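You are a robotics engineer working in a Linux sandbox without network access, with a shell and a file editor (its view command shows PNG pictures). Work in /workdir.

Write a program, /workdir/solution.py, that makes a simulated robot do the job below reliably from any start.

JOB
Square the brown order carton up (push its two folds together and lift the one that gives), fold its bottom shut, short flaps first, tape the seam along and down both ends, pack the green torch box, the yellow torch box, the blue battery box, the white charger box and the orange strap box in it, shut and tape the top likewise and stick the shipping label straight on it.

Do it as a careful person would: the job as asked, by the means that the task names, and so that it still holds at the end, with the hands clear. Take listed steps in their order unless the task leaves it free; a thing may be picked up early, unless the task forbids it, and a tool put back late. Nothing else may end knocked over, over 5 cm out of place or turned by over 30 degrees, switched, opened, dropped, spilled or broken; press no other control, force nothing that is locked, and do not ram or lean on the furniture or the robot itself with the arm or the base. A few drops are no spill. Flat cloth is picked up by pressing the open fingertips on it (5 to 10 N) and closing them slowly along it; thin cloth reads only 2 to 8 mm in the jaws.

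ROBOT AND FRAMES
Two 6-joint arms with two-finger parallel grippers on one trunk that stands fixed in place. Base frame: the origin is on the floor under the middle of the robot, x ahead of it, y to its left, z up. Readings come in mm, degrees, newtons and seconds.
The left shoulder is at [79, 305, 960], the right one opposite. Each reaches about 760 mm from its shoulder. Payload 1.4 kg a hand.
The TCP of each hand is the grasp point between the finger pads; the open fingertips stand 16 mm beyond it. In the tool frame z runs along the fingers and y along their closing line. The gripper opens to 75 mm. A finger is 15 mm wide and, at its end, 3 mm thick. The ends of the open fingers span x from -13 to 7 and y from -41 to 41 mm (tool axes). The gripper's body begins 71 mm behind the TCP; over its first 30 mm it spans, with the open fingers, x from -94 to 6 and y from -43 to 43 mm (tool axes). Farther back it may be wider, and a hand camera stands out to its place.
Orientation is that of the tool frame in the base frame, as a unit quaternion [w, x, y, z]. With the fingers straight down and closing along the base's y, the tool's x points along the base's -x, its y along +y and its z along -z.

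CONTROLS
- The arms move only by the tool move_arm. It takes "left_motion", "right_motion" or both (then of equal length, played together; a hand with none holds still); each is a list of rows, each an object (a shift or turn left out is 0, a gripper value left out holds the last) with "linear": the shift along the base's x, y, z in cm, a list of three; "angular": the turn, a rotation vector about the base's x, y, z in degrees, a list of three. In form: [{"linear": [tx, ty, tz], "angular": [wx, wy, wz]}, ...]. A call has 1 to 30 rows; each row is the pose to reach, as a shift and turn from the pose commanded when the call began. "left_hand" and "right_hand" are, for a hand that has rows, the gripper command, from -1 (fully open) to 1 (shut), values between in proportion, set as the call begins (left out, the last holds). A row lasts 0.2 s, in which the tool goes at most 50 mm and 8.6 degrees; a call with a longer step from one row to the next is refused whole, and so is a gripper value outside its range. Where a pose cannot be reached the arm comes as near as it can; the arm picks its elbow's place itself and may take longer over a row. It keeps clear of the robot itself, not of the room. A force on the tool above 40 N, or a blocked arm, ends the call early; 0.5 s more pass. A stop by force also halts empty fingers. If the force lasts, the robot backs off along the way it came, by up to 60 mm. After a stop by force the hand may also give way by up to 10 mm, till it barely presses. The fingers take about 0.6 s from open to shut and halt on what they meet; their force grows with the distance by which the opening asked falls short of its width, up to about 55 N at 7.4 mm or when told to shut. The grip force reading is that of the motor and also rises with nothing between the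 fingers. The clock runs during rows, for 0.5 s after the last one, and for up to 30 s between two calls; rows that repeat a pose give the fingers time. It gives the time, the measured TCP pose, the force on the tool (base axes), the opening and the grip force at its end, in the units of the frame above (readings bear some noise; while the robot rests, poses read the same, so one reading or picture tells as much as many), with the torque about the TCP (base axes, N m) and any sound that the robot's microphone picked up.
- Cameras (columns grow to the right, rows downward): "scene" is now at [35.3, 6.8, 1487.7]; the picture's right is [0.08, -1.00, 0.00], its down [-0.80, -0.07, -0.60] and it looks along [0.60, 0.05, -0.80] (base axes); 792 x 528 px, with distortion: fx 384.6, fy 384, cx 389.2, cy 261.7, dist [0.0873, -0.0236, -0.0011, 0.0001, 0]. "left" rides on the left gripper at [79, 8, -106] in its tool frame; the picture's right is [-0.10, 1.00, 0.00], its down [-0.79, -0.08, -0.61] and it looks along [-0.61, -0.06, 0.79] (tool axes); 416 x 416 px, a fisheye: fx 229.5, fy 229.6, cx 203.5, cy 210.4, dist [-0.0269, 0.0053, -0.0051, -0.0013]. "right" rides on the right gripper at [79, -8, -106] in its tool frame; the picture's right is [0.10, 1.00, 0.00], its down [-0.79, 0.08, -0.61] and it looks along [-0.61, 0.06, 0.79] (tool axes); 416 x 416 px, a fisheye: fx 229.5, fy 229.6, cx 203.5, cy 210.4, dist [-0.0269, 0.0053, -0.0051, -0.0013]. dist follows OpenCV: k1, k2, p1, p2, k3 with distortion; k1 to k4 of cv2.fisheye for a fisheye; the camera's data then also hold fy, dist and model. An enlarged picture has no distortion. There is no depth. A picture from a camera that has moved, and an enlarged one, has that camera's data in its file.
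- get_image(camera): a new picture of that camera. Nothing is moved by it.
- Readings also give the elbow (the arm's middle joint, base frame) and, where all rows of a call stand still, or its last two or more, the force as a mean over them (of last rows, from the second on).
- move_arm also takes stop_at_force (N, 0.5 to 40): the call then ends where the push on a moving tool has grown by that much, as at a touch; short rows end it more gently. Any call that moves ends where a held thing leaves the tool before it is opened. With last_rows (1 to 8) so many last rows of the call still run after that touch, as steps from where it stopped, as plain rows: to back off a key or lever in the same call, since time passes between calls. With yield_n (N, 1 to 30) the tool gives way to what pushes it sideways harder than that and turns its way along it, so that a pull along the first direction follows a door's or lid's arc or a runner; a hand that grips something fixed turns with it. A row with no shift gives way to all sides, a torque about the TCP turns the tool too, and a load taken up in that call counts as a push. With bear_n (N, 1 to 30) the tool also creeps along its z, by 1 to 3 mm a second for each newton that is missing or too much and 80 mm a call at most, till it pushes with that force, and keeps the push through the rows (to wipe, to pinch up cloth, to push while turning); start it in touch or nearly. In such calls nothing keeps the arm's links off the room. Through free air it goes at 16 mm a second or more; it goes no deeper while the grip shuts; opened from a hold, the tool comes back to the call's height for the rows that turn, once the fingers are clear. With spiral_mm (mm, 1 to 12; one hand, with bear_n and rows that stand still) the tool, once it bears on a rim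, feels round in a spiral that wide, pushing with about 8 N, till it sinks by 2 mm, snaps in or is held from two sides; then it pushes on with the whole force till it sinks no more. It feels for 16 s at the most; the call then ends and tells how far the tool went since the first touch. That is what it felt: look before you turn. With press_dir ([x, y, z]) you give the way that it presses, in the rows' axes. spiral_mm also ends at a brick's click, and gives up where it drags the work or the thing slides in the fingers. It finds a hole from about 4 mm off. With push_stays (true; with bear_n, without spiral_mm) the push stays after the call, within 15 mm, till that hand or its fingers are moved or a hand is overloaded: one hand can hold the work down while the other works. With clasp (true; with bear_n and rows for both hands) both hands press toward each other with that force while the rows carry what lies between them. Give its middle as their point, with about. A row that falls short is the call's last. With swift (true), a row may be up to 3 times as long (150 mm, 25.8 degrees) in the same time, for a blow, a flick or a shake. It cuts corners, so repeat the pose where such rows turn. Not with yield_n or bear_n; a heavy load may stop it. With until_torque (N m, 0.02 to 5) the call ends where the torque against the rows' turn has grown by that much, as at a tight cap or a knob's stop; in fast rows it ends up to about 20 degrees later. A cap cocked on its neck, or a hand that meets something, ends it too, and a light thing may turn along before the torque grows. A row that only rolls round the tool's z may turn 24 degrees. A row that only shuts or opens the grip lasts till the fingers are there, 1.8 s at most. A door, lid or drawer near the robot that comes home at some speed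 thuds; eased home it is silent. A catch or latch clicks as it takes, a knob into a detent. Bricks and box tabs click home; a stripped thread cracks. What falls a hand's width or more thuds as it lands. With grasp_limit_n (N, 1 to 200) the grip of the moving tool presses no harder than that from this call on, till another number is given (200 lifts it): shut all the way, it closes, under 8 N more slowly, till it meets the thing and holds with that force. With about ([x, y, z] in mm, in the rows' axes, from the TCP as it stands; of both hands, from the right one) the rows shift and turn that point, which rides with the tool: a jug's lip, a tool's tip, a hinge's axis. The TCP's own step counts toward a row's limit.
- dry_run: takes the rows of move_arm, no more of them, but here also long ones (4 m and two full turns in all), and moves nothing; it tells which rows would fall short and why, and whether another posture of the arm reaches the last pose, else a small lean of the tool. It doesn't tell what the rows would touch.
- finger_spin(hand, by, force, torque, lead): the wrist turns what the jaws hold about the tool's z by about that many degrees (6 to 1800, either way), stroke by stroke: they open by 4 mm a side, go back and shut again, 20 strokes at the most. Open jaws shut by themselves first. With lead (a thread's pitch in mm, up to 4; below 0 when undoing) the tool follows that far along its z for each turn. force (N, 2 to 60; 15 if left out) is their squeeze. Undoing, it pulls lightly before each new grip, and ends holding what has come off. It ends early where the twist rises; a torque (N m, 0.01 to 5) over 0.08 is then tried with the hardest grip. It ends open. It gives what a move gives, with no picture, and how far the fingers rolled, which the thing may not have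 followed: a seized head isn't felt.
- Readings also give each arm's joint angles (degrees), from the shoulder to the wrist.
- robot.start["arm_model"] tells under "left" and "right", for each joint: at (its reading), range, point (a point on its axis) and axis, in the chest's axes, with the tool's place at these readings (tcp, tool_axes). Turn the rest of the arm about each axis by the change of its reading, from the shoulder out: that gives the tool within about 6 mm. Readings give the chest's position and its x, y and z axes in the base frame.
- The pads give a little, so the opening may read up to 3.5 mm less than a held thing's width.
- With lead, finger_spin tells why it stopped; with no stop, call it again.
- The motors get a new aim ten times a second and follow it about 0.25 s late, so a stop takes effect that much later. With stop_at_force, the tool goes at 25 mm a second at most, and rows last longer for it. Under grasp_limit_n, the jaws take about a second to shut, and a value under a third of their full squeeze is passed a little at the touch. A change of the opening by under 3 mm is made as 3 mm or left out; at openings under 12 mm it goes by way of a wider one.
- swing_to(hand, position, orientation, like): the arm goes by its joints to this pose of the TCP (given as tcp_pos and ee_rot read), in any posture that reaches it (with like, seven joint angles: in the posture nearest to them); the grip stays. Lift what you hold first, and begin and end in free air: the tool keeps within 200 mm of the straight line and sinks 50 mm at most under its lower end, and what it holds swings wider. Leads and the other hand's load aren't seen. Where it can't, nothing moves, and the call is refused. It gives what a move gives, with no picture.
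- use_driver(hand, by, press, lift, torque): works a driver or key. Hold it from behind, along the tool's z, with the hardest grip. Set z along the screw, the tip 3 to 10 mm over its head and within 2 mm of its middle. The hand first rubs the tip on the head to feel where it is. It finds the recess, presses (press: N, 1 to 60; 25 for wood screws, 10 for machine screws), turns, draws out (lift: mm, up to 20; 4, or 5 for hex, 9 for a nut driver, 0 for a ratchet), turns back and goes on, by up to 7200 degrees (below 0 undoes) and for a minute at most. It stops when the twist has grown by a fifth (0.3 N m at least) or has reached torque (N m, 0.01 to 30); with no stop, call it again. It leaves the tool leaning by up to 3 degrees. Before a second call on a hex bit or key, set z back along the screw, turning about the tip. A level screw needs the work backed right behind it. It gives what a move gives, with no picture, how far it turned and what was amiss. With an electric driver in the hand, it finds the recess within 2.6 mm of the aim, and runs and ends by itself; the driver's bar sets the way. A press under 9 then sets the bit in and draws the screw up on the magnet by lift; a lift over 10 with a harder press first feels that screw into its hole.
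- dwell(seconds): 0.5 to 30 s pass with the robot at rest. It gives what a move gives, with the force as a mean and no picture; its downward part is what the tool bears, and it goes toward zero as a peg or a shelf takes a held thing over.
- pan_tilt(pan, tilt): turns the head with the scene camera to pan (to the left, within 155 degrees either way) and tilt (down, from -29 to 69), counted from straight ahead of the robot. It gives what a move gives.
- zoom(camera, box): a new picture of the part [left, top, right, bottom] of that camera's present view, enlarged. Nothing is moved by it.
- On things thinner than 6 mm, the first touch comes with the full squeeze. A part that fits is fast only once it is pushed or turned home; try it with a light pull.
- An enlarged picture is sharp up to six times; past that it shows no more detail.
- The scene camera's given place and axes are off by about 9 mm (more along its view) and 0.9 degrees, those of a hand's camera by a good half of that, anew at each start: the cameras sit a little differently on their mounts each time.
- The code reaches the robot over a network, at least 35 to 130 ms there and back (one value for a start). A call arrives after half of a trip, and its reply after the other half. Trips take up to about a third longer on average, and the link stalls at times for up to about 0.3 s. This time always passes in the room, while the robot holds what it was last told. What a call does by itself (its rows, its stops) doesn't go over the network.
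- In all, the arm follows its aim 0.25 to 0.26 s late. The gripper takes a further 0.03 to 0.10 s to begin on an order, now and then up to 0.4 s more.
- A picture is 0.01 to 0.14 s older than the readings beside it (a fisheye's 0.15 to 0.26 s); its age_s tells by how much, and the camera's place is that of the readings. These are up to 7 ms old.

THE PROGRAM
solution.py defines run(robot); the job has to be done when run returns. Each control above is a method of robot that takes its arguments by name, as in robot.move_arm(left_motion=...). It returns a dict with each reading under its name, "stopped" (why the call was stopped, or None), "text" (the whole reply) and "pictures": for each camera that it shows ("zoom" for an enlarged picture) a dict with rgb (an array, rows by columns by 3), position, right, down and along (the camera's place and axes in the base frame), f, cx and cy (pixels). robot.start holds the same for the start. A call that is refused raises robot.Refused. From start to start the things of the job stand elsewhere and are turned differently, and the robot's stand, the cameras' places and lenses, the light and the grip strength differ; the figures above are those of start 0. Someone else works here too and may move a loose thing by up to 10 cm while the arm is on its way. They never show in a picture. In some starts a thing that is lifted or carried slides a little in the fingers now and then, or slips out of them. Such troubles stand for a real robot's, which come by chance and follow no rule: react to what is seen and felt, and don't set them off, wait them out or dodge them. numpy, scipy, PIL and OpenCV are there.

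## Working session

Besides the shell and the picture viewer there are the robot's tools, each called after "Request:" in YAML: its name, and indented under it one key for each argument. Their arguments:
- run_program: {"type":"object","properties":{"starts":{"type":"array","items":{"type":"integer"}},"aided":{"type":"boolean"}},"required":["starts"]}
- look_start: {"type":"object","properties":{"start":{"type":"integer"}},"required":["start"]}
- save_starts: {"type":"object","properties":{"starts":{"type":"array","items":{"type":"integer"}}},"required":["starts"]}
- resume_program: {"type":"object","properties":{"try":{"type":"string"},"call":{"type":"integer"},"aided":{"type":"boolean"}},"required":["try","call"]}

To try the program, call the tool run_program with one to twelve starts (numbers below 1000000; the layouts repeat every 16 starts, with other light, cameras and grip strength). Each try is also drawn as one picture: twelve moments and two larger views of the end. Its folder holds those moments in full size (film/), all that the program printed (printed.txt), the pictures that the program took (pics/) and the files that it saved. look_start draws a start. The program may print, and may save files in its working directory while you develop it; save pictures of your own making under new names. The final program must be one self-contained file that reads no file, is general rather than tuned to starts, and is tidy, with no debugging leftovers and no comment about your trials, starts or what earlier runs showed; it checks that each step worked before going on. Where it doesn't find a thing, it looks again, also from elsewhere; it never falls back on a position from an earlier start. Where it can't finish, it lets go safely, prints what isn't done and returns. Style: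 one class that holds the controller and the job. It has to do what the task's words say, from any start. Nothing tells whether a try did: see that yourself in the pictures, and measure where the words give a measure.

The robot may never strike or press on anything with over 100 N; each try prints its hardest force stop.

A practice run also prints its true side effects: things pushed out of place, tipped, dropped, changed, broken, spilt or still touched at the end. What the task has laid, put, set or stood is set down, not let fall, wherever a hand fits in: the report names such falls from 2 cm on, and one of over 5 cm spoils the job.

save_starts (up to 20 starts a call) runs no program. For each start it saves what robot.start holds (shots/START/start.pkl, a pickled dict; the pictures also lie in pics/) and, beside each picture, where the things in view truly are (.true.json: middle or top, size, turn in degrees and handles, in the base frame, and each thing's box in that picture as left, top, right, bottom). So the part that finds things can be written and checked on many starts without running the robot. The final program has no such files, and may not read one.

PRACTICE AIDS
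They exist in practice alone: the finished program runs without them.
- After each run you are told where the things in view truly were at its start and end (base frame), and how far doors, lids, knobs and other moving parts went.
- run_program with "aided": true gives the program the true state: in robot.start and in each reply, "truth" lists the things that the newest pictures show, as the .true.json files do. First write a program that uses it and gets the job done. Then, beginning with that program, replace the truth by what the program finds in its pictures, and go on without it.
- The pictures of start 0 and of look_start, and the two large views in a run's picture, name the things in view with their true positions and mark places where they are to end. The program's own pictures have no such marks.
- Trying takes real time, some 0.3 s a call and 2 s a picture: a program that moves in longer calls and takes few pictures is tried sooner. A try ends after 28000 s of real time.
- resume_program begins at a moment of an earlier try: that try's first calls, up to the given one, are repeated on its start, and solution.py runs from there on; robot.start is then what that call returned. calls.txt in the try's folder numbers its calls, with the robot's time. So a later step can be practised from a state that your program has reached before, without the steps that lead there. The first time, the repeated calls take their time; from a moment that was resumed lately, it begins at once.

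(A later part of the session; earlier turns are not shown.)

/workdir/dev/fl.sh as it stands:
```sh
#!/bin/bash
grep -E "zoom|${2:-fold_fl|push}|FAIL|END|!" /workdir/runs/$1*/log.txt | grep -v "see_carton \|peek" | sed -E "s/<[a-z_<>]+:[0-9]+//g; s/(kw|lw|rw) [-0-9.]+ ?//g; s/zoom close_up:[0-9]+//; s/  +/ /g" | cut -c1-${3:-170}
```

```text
#449 see_box orange [386.  400.9 756.3] err [ 6.   0.9 -1.7] -0.3
#450 see_box white [365.  398.8 757. ] err [-23.  269.8  -7. ] 13.9
#471 see_box white [ 624.3 -457.6  757. ] err [ 236.3 -586.6   -7. ] 3.8
#472 see_box white [ 624.  -457.5  757. ] err [ 236.  -586.5   -7. ] 4.0
#472 Trouble ('the white box is out of reach') slide_box:1925<take_box:1978<pack_box:2127
Trouble in trying to pack the white box: the white box is out of reach
#478 see_box white [ 624.7 -457.8  757. ] err [ 236.7 -586.8   -7. ] 6.4
#479 see_box white [ 624.7 -457.8  757. ] err [ 236.7 -586.8   -7. ] 6.4
#479 Trouble ('the white box is out of reach') slide_box:1925<take_box:1978<pack_box:2127
Trouble in trying to pack the white box: the white box is out of reach
#479 GAVE UP pack the white box
#479 END step 10 t=909 cpu=74

start 1021: the program ran to its end; ended at 1102 s after 562 calls; force stops 0; side effects: none; picture: runs/167_start1021/film.png
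truly, at the start (base frame, mm): green torch box middle [682.0, 429.0, 776.0], turned -109.0 degrees; brown order carton inside top [452.0, 130.0, 833.0], turned -95.0 degrees; yellow torch box middle [597.0, 459.0, 776.0], turned -109.0 degrees; blue battery box middle [539.0, 534.0, 759.0], turned -109.0 degrees; white charger box middle [505.0, 436.0, 765.0], turned -109.0 degrees; orange strap box middle [456.0, 508.0, 760.0], turned -109.0 degrees; shipping label middle [628.0, -420.0, 823.0], turned -91.0 degrees; brown order carton back bottom flap middle [386.0, -45.0, 752.0], turned to 0.0 degrees (shut 90.0, open 0.0); brown order carton right bottom flap middle [387.0, -80.0, 745.0], turned to -0.0 degrees (shut 90.0, open 0.0); brown order carton back wall middle [480.0, -52.0, 752.0], turned to 178.0 degrees (shut 90.0, open 0.0); brown order carton front bottom flap middle [401.0, 134.0, 742.0], turned to 0.0 degrees (shut 90.0, open 0.0); brown order carton left bottom flap middle [407.0, 169.0, 749.0], turned to 0.0 degrees (shut 90.0, open 0.0); brown order carton left wall middle [497.0, 162.0, 749.0], turned to 2.0 degrees (shut 90.0, open 0.0); brown order carton back top flap middle [573.0, -60.0, 752.0], turned to 0.0 degrees (shut 90.0, open 0.0); brown order carton front top flap middle [588.0, 119.0, 742.0], turned to 0.0 degrees (shut 90.0, open 0.0); brown order carton left top flap middle [587.0, 155.0, 749.0], turned to 0.0 degrees (shut 90.0, open 0.0)
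truly, at the end (base frame, mm): brown order carton middle [481.0, 37.0, 790.0], turned -94.0 degrees; green torch box middle [450.0, 21.0, 775.0], turned 86.0 degrees; brown order carton inside top [390.0, 44.0, 748.0], turned -94.0 degrees; yellow torch box middle [327.0, 32.0, 775.0], turned 86.0 degrees; blue battery box middle [390.0, -6.0, 758.0], turned 90.0 degrees; white charger box middle [393.0, 91.0, 767.0], turned 88.0 degrees; orange strap box middle [388.0, -8.0, 781.0], turned 87.0 degrees; shipping label middle [628.0, -420.0, 823.0], turned -91.0 degrees
truly, parts that move: brown order carton back bottom flap turns from 90 (shut) to 0 (open) degrees: 0 at the start, -15.4 to 90.3 on the way, 89.9 at the end; brown order carton right bottom flap turns from 90 (shut) to 0 (open) degrees: -0 at the start, -0 to 120 on the way, 89.7 at the end; brown order carton back wall turns from 90 (shut) to 0 (open) degrees: 178 at the start, 47.2 to 178 on the way, 88.1 at the end; brown order carton front bottom flap turns from 90 (shut) to 0 (open) degrees: 0 at the start, -10.2 to 90.3 on the way, 89.9 at the end; brown order carton left bottom flap turns from 90 (shut) to 0 (open) degrees: 0 at the start, 0 to 100.6 on the way, 89.7 at the end; brown order carton left wall turns from 90 (shut) to 0 (open) degrees: 2 at the start, 2 to 132.8 on the way, 91.9 at the end; brown order carton back top flap turns from 90 (shut) to 0 (open) degrees: 0 at the start, -1.6 to 8.5 on the way, -1.4 at the end; brown order carton front top flap turns from 90 (shut) to 0 (open) degrees: 0 at the start, -0.9 to 3.2 on the way, -0.9 at the end
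#198 ! roll:1664<_roll:2414 ['stopped in row 10 (right hand): the arm was blocked; the commanded pose is now the measured one']
#293 DROP green [430.8  71.6 998.1]
#294 Trouble ('test drop') _enter:2449<set_in:2075<pack_box:2119
Trouble in trying to pack the green box: test drop
#372 DROP yellow [405.7  42.2 997.4]
#373 Trouble ('test drop') _enter:2449<set_in:2075<pack_box:2119
Trouble in trying to pack the yellow box: test drop
#427 DROP blue [556.2 318.2 959. ]
#428 Trouble ('test drop') _enter:2449<set_in:2075<pack_box:2132
Trouble in trying to pack the blue box: test drop
#436 see_box blue [583.8 327.8 751. ] err [ 3.8  0.8 -5. ] -0.1
#437 see_box blue [583.9 327.8 751. ] err [ 3.9  0.8 -5. ] -0.0
#484 DROP white [518.5 351.9 929. ]
#485 Trouble ('test drop') _enter:2449<set_in:2075<pack_box:2132
Trouble in trying to pack the white box: test drop
#493 see_box white [532.5 324.3 757. ] err [ 3.5  2.3 -3. ] -3.3
#494 see_box white [532.6 324.2 757. ] err [ 3.6  2.2 -3. ] -3.4
#528 DROP orange [507.1 260.8 987.7]
#529 Trouble ('test drop') _enter:2449<set_in:2075<pack_box:2132
Trouble in trying to pack the orange box: test drop
#560 END step 12 t=1099 cpu=78

start 1009: the program ran to its end; ended at 444 s after 236 calls; force stops 0; side effects: none; picture: runs/167_start1009/film.png
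truly, at the start (base frame, mm): green torch box middle [487.0, 437.0, 776.0], turned 117.0 degrees; brown order carton inside top [349.0, 174.0, 833.0], turned -83.0 degrees; yellow torch box middle [568.0, 477.0, 776.0], turned 117.0 degrees; blue battery box middle [662.0, 467.0, 759.0], turned 117.0 degrees; white charger box middle [616.0, 560.0, 765.0], turned 117.0 degrees; orange strap box middle [702.0, 544.0, 760.0], turned 117.0 degrees; shipping label middle [542.0, -360.0, 823.0], turned -85.0 degrees; brown order carton back bottom flap middle [321.0, -12.0, 752.0], turned to 0.0 degrees (shut 90.0, open 0.0); brown order carton back wall middle [414.0, 1.0, 752.0], turned to 178.0 degrees (shut 90.0, open 0.0); brown order carton front bottom flap middle [298.0, 167.0, 742.0], turned to 0.0 degrees (shut 90.0, open 0.0); brown order carton left bottom flap middle [297.0, 202.0, 749.0], turned to 0.0 degrees (shut 90.0, open 0.0); brown order carton left wall middle [387.0, 214.0, 749.0], turned to 2.0 degrees (shut 90.0, open 0.0); brown order carton back top flap middle [507.0, 13.0, 752.0], turned to 0.0 degrees (shut 90.0, open 0.0); brown order carton front top flap middle [484.0, 191.0, 742.0], turned to 0.0 degrees (shut 90.0, open 0.0); brown order carton left top flap middle [476.0, 225.0, 749.0], turned to 0.0 degrees (shut 90.0, open 0.0); red tape gun middle [462.0, -212.0, 777.0], turned 5.0 degrees
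truly, at the end (base frame, mm): brown order carton middle [350.0, -11.0, 879.0], turned -87.0 degrees; green torch box middle [487.0, 437.0, 776.0], turned 117.0 degrees; brown order carton inside top [441.0, -6.0, 921.0], turned -87.0 degrees; yellow torch box middle [568.0, 477.0, 776.0], turned 117.0 degrees; shipping label middle [542.0, -360.0, 823.0], turned -85.0 degrees; red tape gun middle [389.0, -361.0, 777.0], turned -97.0 degrees
truly, parts that move: brown order carton back bottom flap turns from 90 (shut) to 0 (open) degrees: 0 at the start, -16 to 90.3 on the way, 89.9 at the end; brown order carton back wall turns from 90 (shut) to 0 (open) degrees: 178 at the start, 45 to 178 on the way, 88.9 at the end; brown order carton front bottom flap turns from 90 (shut) to 0 (open) degrees: 0 at the start, -12.1 to 90.3 on the way, 90.3 at the end; brown order carton left bottom flap turns from 90 (shut) to 0 (open) degrees: 0 at the start, 0 to 102.3 on the way, 90 at the end; brown order carton left wall turns from 90 (shut) to 0 (open) degrees: 2 at the start, 2 to 135 on the way, 91.1 at the end; brown order carton back top flap turns from 90 (shut) to 0 (open) degrees: 0 at the start, 0 to 11.7 on the way, 11.7 at the end; brown order carton front top flap turns from 90 (shut) to 0 (open) degrees: 0 at the start, -0.5 to 4.2 on the way, 2.3 at the end; brown order carton left top flap turns from 90 (shut) to 0 (open) degrees: 0 at the start, 0 to 0 on the way, -0 at the end
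#180 DROP gun [ 419.9 -316.3  889.6]
#181 Trouble ('test drop') _feel:2467<tape_right_end:1762<tape_seam:1836
Trouble in trying to tape the bottom: test drop
#234 END step 6 t=441 cpu=43

start 1011: the program ran to its end; ended at 350 s after 233 calls; force stops 0; side effects: od carton back bottom is still touched; od carton front bottom is still touched; picture: runs/167_start1011/film.png
truly, at the start (base frame, mm): green torch box middle [641.0, 411.0, 776.0], turned -104.0 degrees; brown order carton inside top [487.0, 130.0, 833.0], turned -90.0 degrees; yellow torch box middle [554.0, 433.0, 776.0], turned -104.0 degrees; blue battery box middle [489.0, 503.0, 759.0], turned -104.0 degrees; white charger box middle [464.0, 402.0, 765.0], turned -104.0 degrees; orange strap box middle [409.0, 469.0, 760.0], turned -104.0 degrees; shipping label middle [625.0, -410.0, 823.0], turned -90.0 degrees; brown order carton back bottom flap middle [436.0, -50.0, 752.0], turned to 0.0 degrees (shut 90.0, open 0.0); brown order carton front bottom flap middle [436.0, 130.0, 742.0], turned to 0.0 degrees (shut 90.0, open 0.0); brown order carton left bottom flap middle [440.0, 165.0, 749.0], turned to 0.0 degrees (shut 90.0, open 0.0); brown order carton back wall middle [529.0, -50.0, 752.0], turned to 178.0 degrees (shut 90.0, open 0.0); brown order carton left wall middle [529.0, 165.0, 749.0], turned to 2.0 degrees (shut 90.0, open 0.0); brown order carton back top flap middle [623.0, -50.0, 752.0], turned to 0.0 degrees (shut 90.0, open 0.0); brown order carton front top flap middle [623.0, 130.0, 742.0], turned to 0.0 degrees (shut 90.0, open 0.0); brown order carton left top flap middle [619.0, 165.0, 749.0], turned to 0.0 degrees (shut 90.0, open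 0.0); red tape gun middle [559.0, -255.0, 777.0], turned 0.0 degrees
truly, at the end (base frame, mm): brown order carton middle [352.0, -5.0, 879.0], turned -89.0 degrees; green torch box middle [641.0, 411.0, 776.0], turned -104.0 degrees; brown order carton inside top [444.0, -4.0, 921.0], turned -89.0 degrees; yellow torch box middle [554.0, 433.0, 776.0], turned -104.0 degrees; blue battery box middle [489.0, 503.0, 759.0], turned -104.0 degrees; white charger box middle [464.0, 402.0, 765.0], turned -104.0 degrees; orange strap box middle [409.0, 469.0, 760.0], turned -104.0 degrees; shipping label middle [625.0, -410.0, 823.0], turned -90.0 degrees; brown order carton left bottom flap middle [443.0, 78.0, 923.0], turned to 89.9 degrees (shut 90.0, open 0.0); brown order carton front bottom flap middle [398.0, -4.0, 927.0], turned to 90.2 degrees (shut 90.0, open 0.0); brown order carton back bottom flap middle [490.0, -1.0, 927.0], turned to 90.2 degrees (shut 90.0, open 0.0); brown order carton left wall middle [442.0, 124.0, 879.0], turned to 90.5 degrees (shut 90.0, open 0.0); brown order carton back wall middle [536.0, -1.0, 879.0], turned to 89.5 degrees (shut 90.0, open 0.0); brown order carton right bottom flap middle [445.0, -84.0, 923.0], turned to 89.9 degrees (shut 90.0, open 0.0); brown order carton left top flap middle [442.0, 123.0, 789.0], turned to 1.2 degrees (shut 90.0, open 0.0); brown order carton front top flap middle [354.0, -5.0, 785.0], turned to 2.5 degrees (shut 90.0, open 0.0)
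truly, parts that move: brown order carton back bottom flap turns from 90 (shut) to 0 (open) degrees: 0 at the start, -16.5 to 90.3 on the way, 90.2 at the end; brown order carton front bottom flap turns from 90 (shut) to 0 (open) degrees: 0 at the start, -12.7 to 90.3 on the way, 90.2 at the end; brown order carton left bottom flap turns from 90 (shut) to 0 (open) degrees: 0 at the start, 0 to 100.8 on the way, 89.9 at the end; brown order carton back wall turns from 90 (shut) to 0 (open) degrees: 178 at the start, 45 to 178 on the way, 89.5 at the end; brown order carton left wall turns from 90 (shut) to 0 (open) degrees: 2 at the start, 2 to 135 on the way, 90.5 at the end; brown order carton back top flap turns from 90 (shut) to 0 (open) degrees: 0 at the start, 0 to 8.5 on the way, 8.5 at the end; brown order carton front top flap turns from 90 (shut) to 0 (open) degrees: 0 at the start, 0 to 2.5 on the way, 2.5 at the end; brown order carton left top flap turns from 90 (shut) to 0 (open) degrees: 0 at the start, 0 to 2.8 on the way, 1.2 at the end
#183 DROP gun [ 527.3 -296.4  975. ]
#184 Trouble ('test drop') _feel:2467<tape_right_end:1762<tape_seam:1836
Trouble in trying to tape the bottom: test drop
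#205 Trouble ('the tape gun is not to be seen') locate:947<see_gun:1038<take_gun:1583<tape_seam:1835
Trouble in trying to tape the bottom: the tape gun is not to be seen
#226 Trouble ('the tape gun is not to be seen') locate:947<see_gun:1038<take_gun:1583<tape_seam:1835
Trouble in trying to tape the bottom: the tape gun is not to be seen
#231 Trouble ('the right arm does not reach that far') reachable:279<travel:834<take_gun:1585<tape_seam:1835
Trouble in trying to tape the bottom: the right arm does not reach that far
#231 GAVE UP tape the bottom
#231 END step 5 t=347 cpu=41

start 1012: the program ran to its end; ended at 682 s after 343 calls; force stops 1, the hardest at 40 N; side effects: od carton back bottom is still touched; od carton front bottom is still touched; picture: runs/167_start1012/film.png
truly, at the start (base frame, mm): green torch box middle [758.0, 442.0, 776.0], turned -66.0 degrees; brown order carton inside top [467.0, 75.0, 833.0], turned -86.0 degrees; yellow torch box middle [676.0, 405.0, 776.0], turned -66.0 degrees; blue battery box middle [582.0, 420.0, 759.0], turned -66.0 degrees; white charger box middle [625.0, 325.0, 765.0], turned -66.0 degrees; orange strap box middle [540.0, 344.0, 760.0], turned -66.0 degrees; shipping label middle [552.0, -481.0, 823.0], turned -97.0 degrees; brown order carton front bottom flap middle [416.0, 71.0, 742.0], turned to 0.0 degrees (shut 90.0, open 0.0); brown order carton back bottom flap middle [430.0, -108.0, 752.0], turned to 0.0 degrees (shut 90.0, open 0.0); brown order carton left bottom flap middle [417.0, 107.0, 749.0], turned to 0.0 degrees (shut 90.0, open 0.0); brown order carton back wall middle [523.0, -101.0, 752.0], turned to 178.0 degrees (shut 90.0, open 0.0); brown order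 carton left wall middle [507.0, 114.0, 749.0], turned to 2.0 degrees (shut 90.0, open 0.0); brown order carton front top flap middle [603.0, 86.0, 742.0], turned to 0.0 degrees (shut 90.0, open 0.0); brown order carton back top flap middle [617.0, -93.0, 752.0], turned to 0.0 degrees (shut 90.0, open 0.0); brown order carton left top flap middle [596.0, 121.0, 749.0], turned to 0.0 degrees (shut 90.0, open 0.0); red tape gun middle [504.0, -319.0, 777.0], turned -7.0 degrees
truly, at the end (base frame, mm): brown order carton middle [367.0, -3.0, 879.0], turned -91.0 degrees; green torch box middle [758.0, 442.0, 776.0], turned -66.0 degrees; brown order carton inside top [459.0, -4.0, 920.0], turned -91.0 degrees; yellow torch box middle [676.0, 405.0, 776.0], turned -66.0 degrees; blue battery box middle [582.0, 420.0, 759.0], turned -66.0 degrees; white charger box middle [625.0, 325.0, 765.0], turned -66.0 degrees; orange strap box middle [540.0, 344.0, 760.0], turned -66.0 degrees; shipping label middle [552.0, -481.0, 823.0], turned -97.0 degrees; brown order carton left bottom flap middle [461.0, 78.0, 923.0], turned to 90.0 degrees (shut 90.0, open 0.0); brown order carton front bottom flap middle [413.0, -3.0, 927.0], turned to 90.3 degrees (shut 90.0, open 0.0); brown order carton back bottom flap middle [505.0, -3.0, 926.0], turned to 90.3 degrees (shut 90.0, open 0.0); brown order carton left wall middle [461.0, 124.0, 878.0], turned to 90.3 degrees (shut 90.0, open 0.0); brown order carton back wall middle [551.0, -4.0, 878.0], turned to 89.7 degrees (shut 90.0, open 0.0); brown order carton right bottom flap middle [458.0, -84.0, 923.0], turned to 90.0 degrees (shut 90.0, open 0.0); brown order carton back top flap middle [542.0, -4.0, 785.0], turned to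 10.2 degrees (shut 90.0, open 0.0); brown order carton right wall middle [457.0, -130.0, 878.0], turned to 90.3 degrees (shut 90.0, open 0.0)
truly, parts that move: brown order carton front bottom flap turns from 90 (shut) to 0 (open) degrees: 0 at the start, -14.4 to 90.3 on the way, 90.3 at the end; brown order carton back bottom flap turns from 90 (shut) to 0 (open) degrees: 0 at the start, -15.9 to 90.3 on the way, 90.3 at the end; brown order carton left bottom flap turns from 90 (shut) to 0 (open) degrees: 0 at the start, 0 to 107.7 on the way, 90 at the end; brown order carton back wall turns from 90 (shut) to 0 (open) degrees: 178 at the start, 46.5 to 178 on the way, 89.7 at the end; brown order carton left wall turns from 90 (shut) to 0 (open) degrees: 2 at the start, 2 to 133.5 on the way, 90.3 at the end; brown order carton front top flap turns from 90 (shut) to 0 (open) degrees: 0 at the start, -1.4 to 2.4 on the way, 2.4 at the end; brown order carton back top flap turns from 90 (shut) to 0 (open) degrees: 0 at the start, 0 to 15 on the way, 10.2 at the end; brown order carton left top flap turns from 90 (shut) to 0 (open) degrees: 0 at the start, 0 to 0.3 on the way, 0.2 at the end
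#73 ! square_up:1255<succeeds:2289 ['stopped in row 30 (left hand): the force on the tool passed its limit at 40 N (the readings are from after the stop); the commanded pose is now the measured one']
#75 Trouble ('stopped in row 30 (left hand): the force on the tool passed its limit at 40 N (the readings are from after the stop); the commanded pose is now the measured one') square_up:1255
Trouble in trying to square the carton up: stopped in row 30 (left hand): the force on the tool passed its limit at 40 N (the readings are from after the stop); the commanded pose is now the measured one
#89 Trouble ('the carton is not square') square_up:1262
Trouble in trying to square the carton up: the carton is not square
#159 ! fold_from_open:1528<fold_flaps:1561 ['stopped in row 25 (left hand): the held thing left the tool; the commanded pose is now the measured one']
#201 DROP gun [ 516.2 -268.5 1070.9]
#202 Trouble ('test drop') _feel:2467<tape_right_end:1762<tape_seam:1836
Trouble in trying to tape the bottom: test drop
#227 ! travel:840<take_gun:1585 ["right hand out of reach, approached as far as the arm can: row 18 (row 18: the arm can't take that pose from this posture; short by 12.0 mm and 0.0 degrees)"]
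#251 Trouble ('the tape gun could not be taken') take_gun:1603<tape_seam:1835
Trouble in trying to tape the bottom: the tape gun could not be taken
#296 Trouble ('the tape gun could not be taken') take_gun:1603<tape_seam:1835
Trouble in trying to tape the bottom: the tape gun could not be taken
#341 Trouble ('the tape gun could not be taken') take_gun:1603<tape_seam:1835
Trouble in trying to tape the bottom: the tape gun could not be taken
#341 GAVE UP tape the bottom
#341 END step 5 t=679 cpu=64

start 1014: the program ran to its end; ended at 480 s after 288 calls; force stops 1, the hardest at 40 N; side effects: od carton back bottom is still touched; od carton front bottom is still touched; picture: runs/167_start1014/film.png
truly, at the start (base frame, mm): brown order carton middle [403.0, 85.0, 742.0], turned -77.0 degrees; green torch box middle [328.0, 423.0, 776.0], turned 72.0 degrees; brown order carton inside top [362.0, 75.0, 833.0], turned -77.0 degrees; yellow torch box middle [413.0, 395.0, 776.0], turned 72.0 degrees; blue battery box middle [474.0, 321.0, 759.0], turned 72.0 degrees; white charger box middle [506.0, 420.0, 765.0], turned 72.0 degrees; orange strap box middle [556.0, 349.0, 760.0], turned 72.0 degrees; shipping label middle [517.0, -468.0, 823.0], turned -93.0 degrees; brown order carton front bottom flap middle [312.0, 63.0, 742.0], turned to 0.0 degrees (shut 90.0, open 0.0); brown order carton left bottom flap middle [307.0, 99.0, 749.0], turned to 0.0 degrees (shut 90.0, open 0.0); brown order carton back bottom flap middle [352.0, -112.0, 752.0], turned to 0.0 degrees (shut 90.0, open 0.0); brown order carton left wall middle [395.0, 119.0, 749.0], turned to 2.0 degrees (shut 90.0, open 0.0); brown order carton back wall middle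 [444.0, -90.0, 752.0], turned to 178.0 degrees (shut 90.0, open 0.0); brown order carton front top flap middle [494.0, 106.0, 742.0], turned to 0.0 degrees (shut 90.0, open 0.0); brown order carton left top flap middle [483.0, 139.0, 749.0], turned to 0.0 degrees (shut 90.0, open 0.0); brown order carton back top flap middle [535.0, -69.0, 752.0], turned to 0.0 degrees (shut 90.0, open 0.0)
truly, at the end (base frame, mm): brown order carton middle [375.0, 14.0, 879.0], turned -92.0 degrees; green torch box middle [328.0, 423.0, 776.0], turned 72.0 degrees; brown order carton inside top [467.0, 11.0, 920.0], turned -92.0 degrees; yellow torch box middle [413.0, 395.0, 776.0], turned 72.0 degrees; white charger box middle [506.0, 420.0, 765.0], turned 72.0 degrees; orange strap box middle [556.0, 349.0, 760.0], turned 72.0 degrees; shipping label middle [517.0, -468.0, 823.0], turned -93.0 degrees; brown order carton left bottom flap middle [469.0, 92.0, 922.0], turned to 90.0 degrees (shut 90.0, open 0.0); brown order carton front bottom flap middle [421.0, 13.0, 926.0], turned to 90.3 degrees (shut 90.0, open 0.0); brown order carton back bottom flap middle [514.0, 9.0, 925.0], turned to 90.3 degrees (shut 90.0, open 0.0); brown order carton left wall middle [470.0, 138.0, 878.0], turned to 89.6 degrees (shut 90.0, open 0.0); brown order carton back wall middle [558.0, 8.0, 876.0], turned to 90.4 degrees (shut 90.0, open 0.0); brown order carton right bottom flap middle [465.0, -70.0, 922.0], turned to 90.0 degrees (shut 90.0, open 0.0); brown order carton left top flap middle [469.0, 137.0, 788.0], turned to 0.4 degrees (shut 90.0, open 0.0); brown order carton back top flap middle [546.0, 8.0, 784.0], turned to 14.5 degrees (shut 90.0, open 0.0); brown order carton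 front top flap middle [374.0, 14.0, 785.0], turned to 0.9 degrees (shut 90.0, open 0.0)
truly, parts that move: brown order carton front bottom flap turns from 90 (shut) to 0 (open) degrees: 0 at the start, -12.3 to 90.3 on the way, 90.3 at the end; brown order carton left bottom flap turns from 90 (shut) to 0 (open) degrees: 0 at the start, 0 to 106.2 on the way, 90 at the end; brown order carton back bottom flap turns from 90 (shut) to 0 (open) degrees: 0 at the start, -13.4 to 90.3 on the way, 90.3 at the end; brown order carton left wall turns from 90 (shut) to 0 (open) degrees: 2 at the start, 2 to 135 on the way, 89.6 at the end; brown order carton back wall turns from 90 (shut) to 0 (open) degrees: 178 at the start, 45 to 178 on the way, 90.4 at the end; brown order carton front top flap turns from 90 (shut) to 0 (open) degrees: 0 at the start, -1.2 to 0.9 on the way, 0.9 at the end; brown order carton left top flap turns from 90 (shut) to 0 (open) degrees: 0 at the start, 0 to 0.5 on the way, 0.4 at the end; brown order carton back top flap turns from 90 (shut) to 0 (open) degrees: 0 at the start, 0 to 16.9 on the way, 14.5 at the end
#73 ! square_up:1255<succeeds:2289 ['stopped in row 30 (left hand): the force on the tool passed its limit at 40 N (the readings are from after the stop); the commanded pose is now the measured one']
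#75 Trouble ('stopped in row 30 (left hand): the force on the tool passed its limit at 40 N (the readings are from after the stop); the commanded pose is now the measured one') square_up:1255
Trouble in trying to square the carton up: stopped in row 30 (left hand): the force on the tool passed its limit at 40 N (the readings are from after the stop); the commanded pose is now the measured one
#89 Trouble ('the carton is not square') square_up:1262
Trouble in trying to square the carton up: the carton is not square
#129 Trouble ('the carton is not to be seen') locate:947<see_carton:983<reach_for:1192<carry_carton:1323<stand_carton:1359
Trouble in trying to stand it bottom up: the carton is not to be seen
#239 DROP gun [ 501.4 -194.2 1153.4]
#240 Trouble ('test drop') _feel:2467<tape_right_end:1762<tape_seam:1836
Trouble in trying to tape the bottom: test drop
#245 Trouble ('the right arm does not reach that far') reachable:279<travel:834<take_gun:1585<tape_seam:1835
Trouble in trying to tape the bottom: the right arm does not reach that far
#265 Trouble ('the tape gun is not to be seen') locate:947<see_gun:1038<take_gun:1583<tape_seam:1835
Trouble in trying to tape the bottom: the tape gun is not to be seen
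#286 Trouble ('the tape gun is not to be seen') locate:947<see_gun:1038<take_gun:1583<tape_seam:1835
Trouble in trying to tape the bottom: the tape gun is not to be seen
#286 GAVE UP tape the bottom
#286 END step 5 t=477 cpu=51

start 1019: the program ran to its end; ended at 314 s after 194 calls; force stops 0; side effects: od carton back bottom is still touched; od carton front bottom is still touched; picture: runs/167_start1019/film.png
truly, at the start (base frame, mm): green torch box middle [569.0, 613.0, 776.0], turned 5.0 degrees; brown order carton inside top [474.0, 174.0, 833.0], turned -91.0 degrees; yellow torch box middle [576.0, 523.0, 776.0], turned 5.0 degrees; blue battery box middle [531.0, 439.0, 759.0], turned 5.0 degrees; white charger box middle [635.0, 448.0, 765.0], turned 5.0 degrees; orange strap box middle [589.0, 373.0, 760.0], turned 5.0 degrees; shipping label middle [563.0, -381.0, 823.0], turned -96.0 degrees; brown order carton back bottom flap middle [419.0, -5.0, 752.0], turned to 0.0 degrees (shut 90.0, open 0.0); brown order carton right bottom flap middle [423.0, -40.0, 745.0], turned to -0.0 degrees (shut 90.0, open 0.0); brown order carton front bottom flap middle [423.0, 175.0, 742.0], turned to 0.0 degrees (shut 90.0, open 0.0); brown order carton back wall middle [513.0, -6.0, 752.0], turned to 178.0 degrees (shut 90.0, open 0.0); brown order carton left bottom flap middle [427.0, 210.0, 749.0], turned to 0.0 degrees (shut 90.0, open 0.0); brown order carton left wall middle [517.0, 209.0, 749.0], turned to 2.0 degrees (shut 90.0, open 0.0); red tape gun middle [512.0, -220.0, 777.0], turned -6.0 degrees; brown order carton back top flap middle [607.0, -8.0, 752.0], turned to 0.0 degrees (shut 90.0, open 0.0); brown order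 carton front top flap middle [610.0, 172.0, 742.0], turned to 0.0 degrees (shut 90.0, open 0.0)
truly, at the end (base frame, mm): brown order carton middle [365.0, 10.0, 879.0], turned -90.0 degrees; green torch box middle [569.0, 613.0, 776.0], turned 5.0 degrees; brown order carton inside top [457.0, 10.0, 920.0], turned -90.0 degrees; yellow torch box middle [576.0, 523.0, 776.0], turned 5.0 degrees; blue battery box middle [531.0, 439.0, 759.0], turned 5.0 degrees; white charger box middle [635.0, 448.0, 765.0], turned 5.0 degrees; orange strap box middle [589.0, 373.0, 760.0], turned 5.0 degrees; shipping label middle [563.0, -381.0, 823.0], turned -96.0 degrees; brown order carton left bottom flap middle [458.0, 92.0, 922.0], turned to 90.0 degrees (shut 90.0, open 0.0); brown order carton front bottom flap middle [411.0, 10.0, 926.0], turned to 90.2 degrees (shut 90.0, open 0.0); brown order carton back bottom flap middle [504.0, 12.0, 925.0], turned to 90.2 degrees (shut 90.0, open 0.0); brown order carton back wall middle [549.0, 12.0, 876.0], turned to 89.3 degrees (shut 90.0, open 0.0); brown order carton right bottom flap middle [457.0, -70.0, 922.0], turned to 90.0 degrees (shut 90.0, open 0.0); brown order carton back top flap middle [536.0, 12.0, 784.0], turned to 14.2 degrees (shut 90.0, open 0.0); brown order carton front top flap middle [365.0, 10.0, 785.0], turned to 1.2 degrees (shut 90.0, open 0.0); brown order carton right wall middle [457.0, -116.0, 878.0], turned to 90.7 degrees (shut 90.0, open 0.0)
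truly, parts that move: brown order carton back bottom flap turns from 90 (shut) to 0 (open) degrees: 0 at the start, -14.7 to 90.3 on the way, 90.2 at the end; brown order carton right bottom flap turns from 90 (shut) to 0 (open) degrees: -0 at the start, -0 to 107.7 on the way, 90 at the end; brown order carton front bottom flap turns from 90 (shut) to 0 (open) degrees: 0 at the start, -14.9 to 90.3 on the way, 90.2 at the end; brown order carton back wall turns from 90 (shut) to 0 (open) degrees: 178 at the start, 45 to 178 on the way, 89.3 at the end; brown order carton left bottom flap turns from 90 (shut) to 0 (open) degrees: 0 at the start, 0 to 104.8 on the way, 90 at the end; brown order carton left wall turns from 90 (shut) to 0 (open) degrees: 2 at the start, 2 to 135 on the way, 90.7 at the end; brown order carton back top flap turns from 90 (shut) to 0 (open) degrees: 0 at the start, 0 to 16.9 on the way, 14.2 at the end; brown order carton front top flap turns from 90 (shut) to 0 (open) degrees: 0 at the start, -1.3 to 2.6 on the way, 1.2 at the end
#174 DROP gun [ 470.2 -156.4 1185.5]
#175 Trouble ('test drop') _feel:2467<tape_right_end:1762<tape_seam:1836
Trouble in trying to tape the bottom: test drop
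#182 Trouble ('the right arm does not reach that far') reachable:279<travel:834<take_gun:1585<tape_seam:1835
Trouble in trying to tape the bottom: the right arm does not reach that far
#187 Trouble ('the right arm does not reach that far') reachable:279<travel:834<take_gun:1585<tape_seam:1835
Trouble in trying to tape the bottom: the right arm does not reach that far
#192 Trouble ('the right arm does not reach that far') reachable:279<travel:834<take_gun:1585<tape_seam:1835
Trouble in trying to tape the bottom: the right arm does not reach that far
#192 GAVE UP tape the bottom
#192 END step 5 t=311 cpu=34

start 1022: the program ran to its end; ended at 438 s after 238 calls; force stops 0; side effects: none; picture: runs/167_start1022/film.png
truly, at the start (base frame, mm): green torch box middle [580.0, 354.0, 776.0], turned -90.0 degrees; brown order carton inside top [337.0, 103.0, 834.0], turned -89.0 degrees; yellow torch box middle [490.0, 355.0, 776.0], turned -90.0 degrees; blue battery box middle [410.0, 408.0, 759.0], turned -90.0 degrees; white charger box middle [409.0, 304.0, 765.0], turned -90.0 degrees; orange strap box middle [340.0, 356.0, 760.0], turned -90.0 degrees; shipping label middle [549.0, -468.0, 823.0], turned -81.0 degrees; red tape gun middle [459.0, -325.0, 777.0], turned 9.0 degrees; packing tools board middle [474.0, -409.0, 744.0], turned -81.0 degrees; order board middle [460.0, 355.0, 744.0], turned -90.0 degrees; brown order carton left bottom flap middle [289.0, 138.0, 749.0], turned to 0.1 degrees (shut 90.0, open 0.0); brown order carton left wall middle [379.0, 138.0, 749.0], turned to 2.0 degrees (shut 90.0, open 0.0); label feeder middle [575.0, -464.0, 785.0], turned -81.0 degrees; brown order carton front bottom flap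 middle [286.0, 103.0, 742.0], turned to -0.0 degrees (shut 90.0, open 0.0); brown order carton right bottom flap middle [292.0, -112.0, 745.0], turned to -0.1 degrees (shut 90.0, open 0.0); brown order carton left top flap middle [469.0, 139.0, 749.0], turned to 0.1 degrees (shut 90.0, open 0.0)
truly, at the end (base frame, mm): brown order carton middle [360.0, -2.0, 879.0], turned -89.0 degrees; green torch box middle [580.0, 354.0, 776.0], turned -90.0 degrees; brown order carton inside top [451.0, 0.0, 921.0], turned -89.0 degrees; yellow torch box middle [490.0, 355.0, 776.0], turned -90.0 degrees; blue battery box middle [410.0, 408.0, 759.0], turned -90.0 degrees; white charger box middle [409.0, 304.0, 765.0], turned -90.0 degrees; orange strap box middle [340.0, 356.0, 760.0], turned -90.0 degrees; shipping label middle [549.0, -468.0, 823.0], turned -81.0 degrees; red tape gun middle [392.0, -450.0, 777.0], turned -102.0 degrees
truly, parts that move: brown order carton left bottom flap turns from 90 (shut) to 0 (open) degrees: 0.1 at the start, 0.1 to 102.2 on the way, 90 at the end; brown order carton left wall turns from 90 (shut) to 0 (open) degrees: 2 at the start, 2 to 135 on the way, 89.3 at the end; brown order carton front bottom flap turns from 90 (shut) to 0 (open) degrees: -0 at the start, -13.2 to 90.3 on the way, 90.3 at the end; brown order carton right bottom flap turns from 90 (shut) to 0 (open) degrees: -0.1 at the start, -0.1 to 104.1 on the way, 90 at the end; brown order carton left top flap turns from 90 (shut) to 0 (open) degrees: 0.1 at the start, 0.1 to 0.1 on the way, 0.1 at the end; brown order carton right wall turns from 90 (shut) to 0 (open) degrees: 2 at the start, 2 to 135 on the way, 89.3 at the end; brown order carton back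 bottom flap turns from 90 (shut) to 0 (open) degrees: 0.1 at the start, -15.4 to 90.3 on the way, 89.9 at the end; brown order carton back wall turns from 90 (shut) to 0 (open) degrees: 178 at the start, 45 to 178 on the way, 90.7 at the end
#135 ! fold_from_open:1528<fold_flaps:1561 ['stopped in row 25 (left hand): the held thing left the tool; the commanded pose is now the measured one']
#179 DROP gun [ 393.1 -401.7  850.1]
#180 Trouble ('test drop') _feel:2467<tape_right_end:1762<tape_seam:1836
Trouble in trying to tape the bottom: test drop
#236 END step 6 t=435 cpu=41
```

```bash
cd /workdir; for r in 167_start1012 167_start1014; do echo == $r; awk -F'[# ]' '$2>=66 && $2<=92' runs/$r/log.txt | sed -E 's/<(succ|see|locate|main)[a-z_]*:[0-9]+//g; s/close_up:[0-9]+//; s/array//; s/[][(),]//g; s/  +/ /g' | cut -c1-170; done; grep -E "^ *7[1-4]" runs/167_start1012/calls.txt | cut -c1-300
```

```text
== 167_start1012
#66 feel_down:766<pop:1218 r p 534. -245.8 757.6 lag -2.2 -0.4 -6.8 F 0.5 -0.1 3. w 0.0 q 5 49 87 23 87 2
#67 squeeze:1210<pop:1220 l p 500. 200. 763.3 lag 5.1 -39.1 9.3 F -1.8 7.4 0.3 w 0.0 q 10 43 98 17 86 16
#67 squeeze:1210<pop:1220 r p 531.7 -225.7 758.2 lag -8.9 39.8 1.9 F -0.2 -7.3 0.1 w 0.0 q 6 49 88 22 83 3
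#68 squeeze:1210<pop:1221 l p 500.4 202.5 762.7 lag 5.2 -35.5 9.1 F -0.4 6.2 0.8 w 0.0 q 10 43 98 17 86 16
#68 squeeze:1210<pop:1221 r p 529.5 -219.2 807.2 lag -3.8 41.5 5.7 F 4.6 -5.6 -1. w 0.0 q 10 40 92 22 91 5
#69 squeeze:1210<pop:1222 l p 501.5 173.6 762.3 lag -11. -36.9 3.5 F -1.3 7.2 3.6 w 0.0 q 7 43 103 7 71 21
#69 squeeze:1210<pop:1222 r p 529.2 -251.6 811.4 lag -1.9 41.1 -2.4 F 0.2 -6.4 0.7 w 0.0 q 9 40 92 24 99 0
#70 squeeze:1210<pop:1224 l p 501.2 169.9 763.6 lag -16.2 -77.5 25.6 F 1.1 16.1 1.7 w 0.0 q 8 43 103 7 70 21
#70 squeeze:1210<pop:1224 r p 528.7 -243.8 810.8 lag -14.6 87.1 -3.9 F -0.5 -13.2 2.4 w 0.0 q 10 40 92 24 98 0
#71 squeeze:1210<pop:1225 l p 501.5 173.7 762.3 lag -9.8 -31.2 1.8 F -0.7 6.5 4.5 w 0.0 q 7 43 103 7 71 21
#71 squeeze:1210<pop:1225 r p 526.9 -225.2 857.9 lag -4.3 39.1 -1.1 F 1.5 -5.7 1.4 w 0.0 q 12 32 94 25 98 3
#72 zoom 511.0 45.0 742.0 -86.0 0 'kbf 0 ktf 0 kw 145.4 ftf 0 lbf 0 ltf 0 lw 34.6 rbf -0'
#72 see_tube 516.5 -30.7 3.8 34.6 None
#73 ! square_up:1255 'stopped in row 30 left hand: the force on the tool passed its limit at 40 N the readings are from after the stop; the commanded pose is now the meas
#75 Trouble 'stopped in row 30 left hand: the force on the tool passed its limit at 40 N the readings are from after the stop; the commanded pose is now the measured one'
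#76 back_off:849<let_go:2274 l p 416.7 131.1 832.5 lag 1. 0.1 3.3 F 0.3 -0.4 -0.5 w 0.0 q 7 25 128 -10 50 33
#77 back_off:849<let_go:2274 r p 422.7 -188.5 936.7 lag 0.5 1. -0.8 F 2.7 0.9 1.5 w 0.0 q 31 25 89 59 128 22
#78 travel:840<park:852 l p 116.4 566. 1046.4 lag -0.5 1. 2.5 F 0.7 -0.1 -0.4 w 0.0 q -75 0 89 80 90 -20
#79 travel:840<park:852 r p 117.1 -567.8 1049.8 lag -1.2 0.9 -0.9 F 0.2 1. 0.7 w 0.0 q -75 0 87 80 90 -20
#80 get_image overview:869 424.0 -89.0 742.0 -89.0 0 'kbf 0 rbf -0'
#80 STEP 2 square the carton up t=122
#81 zoom 424.0 -89.0 742.0 -89.0 0 'kbf 0 rbf -0'
#81 see_tube 425.2 -166.5 0.9 30.3 None
#82 travel:840<square_up:1251 l p 419.3 74.5 797.4 lag 2. -1.9 -0.1 F 0.1 -0.7 0.6 w 0.0 q 24 30 117 3 77 33
#83 travel:840<square_up:1251 r p 431.6 -400.5 874.6 lag -1.1 -0.5 -1.7 F 1.3 -1. 1.3 w 0.0 q -13 18 108 32 91 -15
#84 square_up:1252 l p 418.9 65.1 766.6 lag 2.7 -2.4 0.7 F -0.5 0.9 0.4 w 0.0 q 25 36 117 -3 77 34
#84 square_up:1252 r p 430.7 -391.6 845.8 lag -0.3 0.6 -2.9 F 0.1 -1.1 -0.1 w 0.0 q -12 20 112 25 91 -14
#86 square_up:1255 l p 410. 47. 762.6 lag -0.8 -9.2 7.5 F -0.4 2.8 -0.5 w 0.0 q 17 48 128 -47 47 50
#86 square_up:1255 r p 414.5 -123.7 882. lag 1.9 16.3 -8.1 F -0.4 -3.7 1.4 w 0.0 q 37 37 82 61 123 32
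#88 square_up:1258 l p 410.8 84.9 822.2 lag -0.6 0.5 2.5 F 0.1 -0.4 -0.7 w 0.0 q 21 25 120 4 70 32
#88 square_up:1258 r p 414.9 -311.7 920.6 lag -0.9 -0.9 0.9 F 0.7 0.5 0.1 w 0.0 q 9 12 107 42 113 1
#89 zoom 416.0 -108.0 742.0 -87.0 0 'kbf 0 kw 96.6 lbf 0 ltf 0.3 lw 83.4 rbf -0 rtf -0 rw 83.4'
#89 see_tube 416.4 -119.3 3. 84.6 'err' 0.4 -0.8 0.1 -0.2 83.4
#89 Trouble 'the carton is not square' square_up:1262
#90 back_off:849<let_go:2274 l p 410.8 84.8 822.8 lag 0. 0.1 -0.6 F -1. 0.6 -0.2 w 0.0 q 21 25 120 4 70 32
#91 back_off:849<let_go:2274 r p 414.9 -310.4 920.5 lag -0.1 -1.3 0.2 F -2.1 -1.3 -0.2 w 0.0 q 9 12 107 42 113 1
#92 travel:840<park:852 l p 116.4 565.9 1049.1 lag -0.5 1.1 -0.2 F -0.1 0.5 -0.9 w 0.0 q -75 0 88 80 90 -20
== 167_start1014
#66 feel_down:766<pop:1218 r p 476.7 -232.2 759.3 lag -1.2 0.3 -8.5 F -2.3 -0.3 4.7 w 0.0 q 8 40 104 16 85 -4
#67 squeeze:1210<pop:1220 l p 380. 203.7 765.5 lag 17.4 -31.7 12.9 F -2.2 6.3 2.1 w 0.0 q 13 23 134 0 90 28
#67 squeeze:1210<pop:1220 r p 472. -211.7 760.2 lag -15.9 33.1 -0.8 F 0.5 -5.3 1.2 w 0.0 q 9 40 104 16 81 -2
#68 squeeze:1210<pop:1221 l p 379.8 205.6 765.2 lag 15.7 -28.4 11.2 F -1.1 6. 1.9 w 0.0 q 13 23 134 1 90 28
#68 squeeze:1210<pop:1221 r p 468.2 -206.1 808.9 lag -8.2 36.5 4.1 F 4.6 -6.1 -1.4 w 0.0 q 13 33 101 26 89 -1
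#69 squeeze:1210<pop:1222 l p 378.3 178.8 763.9 lag 2.6 -30.2 10.1 F -1.2 8.2 6. w 0.0 q 10 24 141 -15 76 32
#69 squeeze:1210<pop:1222 r p 465.5 -237.1 809.7 lag -5.5 33.5 -0.8 F 2.4 -7.3 1.1 w 0.0 q 12 32 104 25 97 -4
#70 squeeze:1210<pop:1224 l p 378.7 175. 765.4 lag 15.2 -70.8 45.3 F -5.7 17.8 4.3 w 0.0 q 11 24 141 -16 76 32
#70 squeeze:1210<pop:1224 r p 463. -229.6 810.6 lag -28.2 81.2 -5. F 2.4 -15.9 2.7 w 0.0 q 13 32 104 25 96 -4
#71 squeeze:1210<pop:1225 l p 378.1 177.9 763.4 lag 1.7 -24.6 7.8 F -2.4 7.9 4.9 w 0.0 q 10 24 140 -15 76 32
#71 squeeze:1210<pop:1225 r p 460. -210.3 858.7 lag -6.2 31.6 -0.3 F 0.8 -5.3 1. w 0.0 q 15 27 99 36 95 -1
#72 zoom 407.0 53.0 742.0 -79.0 0 'kbf 0 ktf 0 kw 144.3 fbf 0 lbf 0 ltf 0 lw 35.7 rbf -0'
#72 see_tube 423.4 -19.9 11.2 35.2 None
#73 ! square_up:1255 'stopped in row 30 left hand: the force on the tool passed its limit at 40 N the readings are from after the stop; the commanded pose is now the meas
#75 Trouble 'stopped in row 30 left hand: the force on the tool passed its limit at 40 N the readings are from after the stop; the commanded pose is now the measured one'
#76 back_off:849<let_go:2274 l p 389.9 99.2 856. lag -0.1 0.8 1.3 F 0. -0.3 -0.3 w 0.0 q 13 19 132 -9 52 38
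#77 back_off:849<let_go:2274 r p 411.8 -180.6 929.4 lag -0. 1.4 -0.5 F -0.1 0.1 1.1 w 0.0 q 32 26 88 61 127 24
#78 travel:840<park:852 l p 116.5 567.2 1047.2 lag -0.6 -0.3 1.7 F -0.3 0.5 0. w 0.0 q -75 0 88 80 90 -20
#79 travel:840<park:852 r p 116.6 -569.5 1048.5 lag -0.6 2.7 0.4 F 0. -0.9 0.3 w 0.0 q -75 0 88 80 90 -20
#80 get_image overview:869 417.0 -85.0 742.0 -90.0 0 'kbf 0 rbf -0'
#80 STEP 2 square the carton up t=115
#81 zoom 417.0 -85.0 742.0 -90.0 0 'kbf 0 rbf -0'
#81 see_tube 420.1 -159.9 0.4 34.2 None
#82 travel:840<square_up:1251 l p 420. 76. 798.8 lag -1.5 -0. -1.5 F -0.5 0.8 0.7 w 0.0 q 24 30 117 4 76 32
#83 travel:840<square_up:1251 r p 424.7 -392. 885.3 lag -1.1 0.8 -2.8 F -0.5 -0.3 0.4 w 0.0 q -12 16 109 34 92 -14
#84 square_up:1252 l p 418.9 66.9 769.1 lag -0.3 -0.8 -1.8 F -1.5 0. 1.8 w 0.0 q 25 35 117 -2 77 33
#84 square_up:1252 r p 424.2 -382.4 854.7 lag -0.7 1.2 -2.2 F -0.8 0.2 0.2 w 0.0 q -10 18 113 27 92 -12
#86 square_up:1255 l p 408.3 49.9 763.8 lag 0.9 -5.5 5.9 F -0.6 1.9 -0.4 w 0.3 q 17 48 128 -46 46 49
#86 square_up:1255 r p 414.5 -116.4 878.7 lag 2. 15.5 -4.8 F -0.5 -2.1 1. w 0.0 q 37 38 80 61 123 33
#88 square_up:1258 l p 408.2 92.3 820.8 lag 2.1 -0.6 3.8 F 0.7 -0.1 0.2 w 0.0 q 20 24 121 3 70 31
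#88 square_up:1258 r p 414.1 -305.8 920.7 lag -0.1 -0.5 0.8 F 1.3 0.7 -0.3 w 0.0 q 10 12 107 43 113 2
#89 zoom 413.0 -102.0 742.0 -87.0 0 'kbf 0 kw 99 lbf 0 ltf 0 lw 81 rbf -0 rtf -0 rw 81'
#89 see_tube 415.9 -115.5 2.7 82.4 'err' 1.9 -0. 0.2 -0.5 81.0
#89 Trouble 'the carton is not square' square_up:1262
#90 back_off:849<let_go:2274 l p 407.9 91.4 820.4 lag 0.3 0.9 0.4 F 0.5 -0.3 0.7 w 0.0 q 20 25 121 3 70 31
#91 back_off:849<let_go:2274 r p 413. -305.7 927.8 lag 1.2 -0.1 2.9 F 0.6 0.2 -0.9 w 0.0 q 10 12 106 45 113 2
#92 travel:840<park:852 l p 116.6 567.7 1046.7 lag -0.7 -0.8 2.2 F -0.2 0.7 -0.6 w 0.0 q -75 0 88 80 90 -20
71 99.9 s move_arm
72 100.0 s zoom
73 107.3 s move_arm
74 108.2 s swing_to
```

```bash
cd /workdir; grep -H "square_up.*40 N\|pop.*40 N\|squeeze.*40 N" runs/1[456]*/log.txt | grep " ! " | cut -c1-130; grep -H "square.*40 N" runs/165*/printed.txt | cut -c1-170; for r in runs/167*; do grep -h "square_up:1255" $r/log.txt | grep " lag " | head -2 | sed -E "s/<succ[a-z]*:[0-9]+//; s/[][]//g; s/  +/ /g; s/^/${r: -4} /" ; done
```

```text
runs/162_start182/log.txt:#72 ! square_up:1215<succeeds:2179 ['stopped in row 30 (left hand): the force on the tool passed its lim
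runs/167_start1012/log.txt:#73 ! square_up:1255<succeeds:2289 ['stopped in row 30 (left hand): the force on the tool passed its li
runs/167_start1014/log.txt:#73 ! square_up:1255<succeeds:2289 ['stopped in row 30 (left hand): the force on the tool passed its li
runs/165_start1014/printed.txt:Trouble in trying to square the carton up: stopped in row 30 (left hand): the force on the tool passed its limit at 40 N (the readings are 
1009 #74 square_up:1255 l p 407. 134.8 754.7 lag 0.3 -2.2 4.5 F -0.4 1.8 -1.2 w 0.0 q 3 48 129 -35 36 34
1009 #74 square_up:1255 r p 413.9 -24.5 876.7 lag 1.8 11.9 -6.9 F -2.9 -5.2 1. w 0.0 q 48 49 62 68 127 41
1011 #74 square_up:1255 l p 405.7 110.6 756.2 lag 2.2 -2.8 5.1 F 0. 0.9 0.3 w 0.0 q 7 48 130 -39 39 39
1011 #74 square_up:1255 r p 414.3 -47.9 876. lag 1.6 10.3 -7.1 F -0.5 -1.4 2.4 w 0.0 q 45 46 67 66 125 39
1012 #86 square_up:1255 l p 410. 47. 762.6 lag -0.8 -9.2 7.5 F -0.4 2.8 -0.5 w 0.0 q 17 48 128 -47 47 50
1012 #86 square_up:1255 r p 414.5 -123.7 882. lag 1.9 16.3 -8.1 F -0.4 -3.7 1.4 w 0.0 q 37 37 82 61 123 32
1014 #86 square_up:1255 l p 408.3 49.9 763.8 lag 0.9 -5.5 5.9 F -0.6 1.9 -0.4 w 0.3 q 17 48 128 -46 46 49
1014 #86 square_up:1255 r p 414.5 -116.4 878.7 lag 2. 15.5 -4.8 F -0.5 -2.1 1. w 0.0 q 37 38 80 61 123 33
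1016 #81 square_up:1255 l p 406.1 207.4 757.3 lag -0.1 -4.8 7.8 F -0.6 0.9 -1.6 w 0.0 q -10 46 125 -13 30 15
1016 #81 square_up:1255 r p 417.4 41.3 879.5 lag -2.8 17.4 -11.5 F 1.7 -1.1 3.2 w 0.0 q 54 63 37 77 133 44
1017 #74 square_up:1255 l p 406.6 90.4 756.4 lag 1.8 -6.8 8.9 F -0.7 1.9 -1.6 w 0.0 q 10 48 129 -42 42 42
1017 #74 square_up:1255 r p 415.7 -80.3 875. lag 0.4 18.9 -10.6 F 0.2 -2.2 2.8 w 0.0 q 42 43 72 65 125 37
1019 #75 square_up:1255 l p 407.4 138.1 761.7 lag -0.2 -5.4 8. F -0.2 2.1 -1.7 w 0.0 q 2 45 130 -32 37 33
1019 #75 square_up:1255 r p 416.3 -32. 875.4 lag -0.6 20.1 -12.1 F -1.7 -4.5 1.6 w 0.0 q 47 50 62 68 128 40
1021 #74 square_up:1255 l p 406.3 126.7 757.3 lag 1.1 -2.3 5.2 F -0.1 -0.3 -1. w 0.0 q 4 47 130 -36 37 36
1021 #74 square_up:1255 r p 414.5 -26. 879.2 lag 1.2 4.9 -5.4 F -0.4 -0.8 0.5 w 0.0 q 47 49 62 68 126 40
1022 #75 square_up:1255 l p 407.2 61.5 758.6 lag 1.8 -6.1 8.6 F 0.2 2.1 -2.2 w 0.0 q 15 49 129 -46 45 47
1022 #75 square_up:1255 r p 414.6 -107.8 873.6 lag 1.7 18. -9.9 F -0.8 -4.3 3.1 w 0.0 q 39 40 78 62 123 33
1024 #74 square_up:1255 l p 407.7 111.1 761.5 lag 0.1 -4.3 5.6 F -0.1 1.9 -1. w 0.0 q 7 47 130 -39 39 39
1024 #74 square_up:1255 r p 415.1 -52.8 874.3 lag 0.8 14.4 -7.5 F -0.5 -3.4 1.8 w 0.0 q 45 46 68 66 126 39
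1026 #75 square_up:1255 l p 406. 195.2 761.6 lag 0.2 -4.1 5.5 F -0.8 2.2 -0.7 w 0.0 q -8 45 126 -16 31 18
1026 #75 square_up:1255 r p 416.4 35.7 877.3 lag -1.7 10.9 -7.4 F -0.9 -3.7 0.8 w 0.0 q 54 60 43 74 132 44
1029 #75 square_up:1255 l p 407.5 144. 755.1 lag -0.4 -6.9 7.4 F -1.1 3.3 -1.7 w 0.0 q 1 47 129 -32 36 32
1029 #75 square_up:1255 r p 416.3 -30.3 875.3 lag -0.7 23. -11.6 F -0.6 -4.2 3.4 w 0.0 q 48 50 61 69 129 40
```

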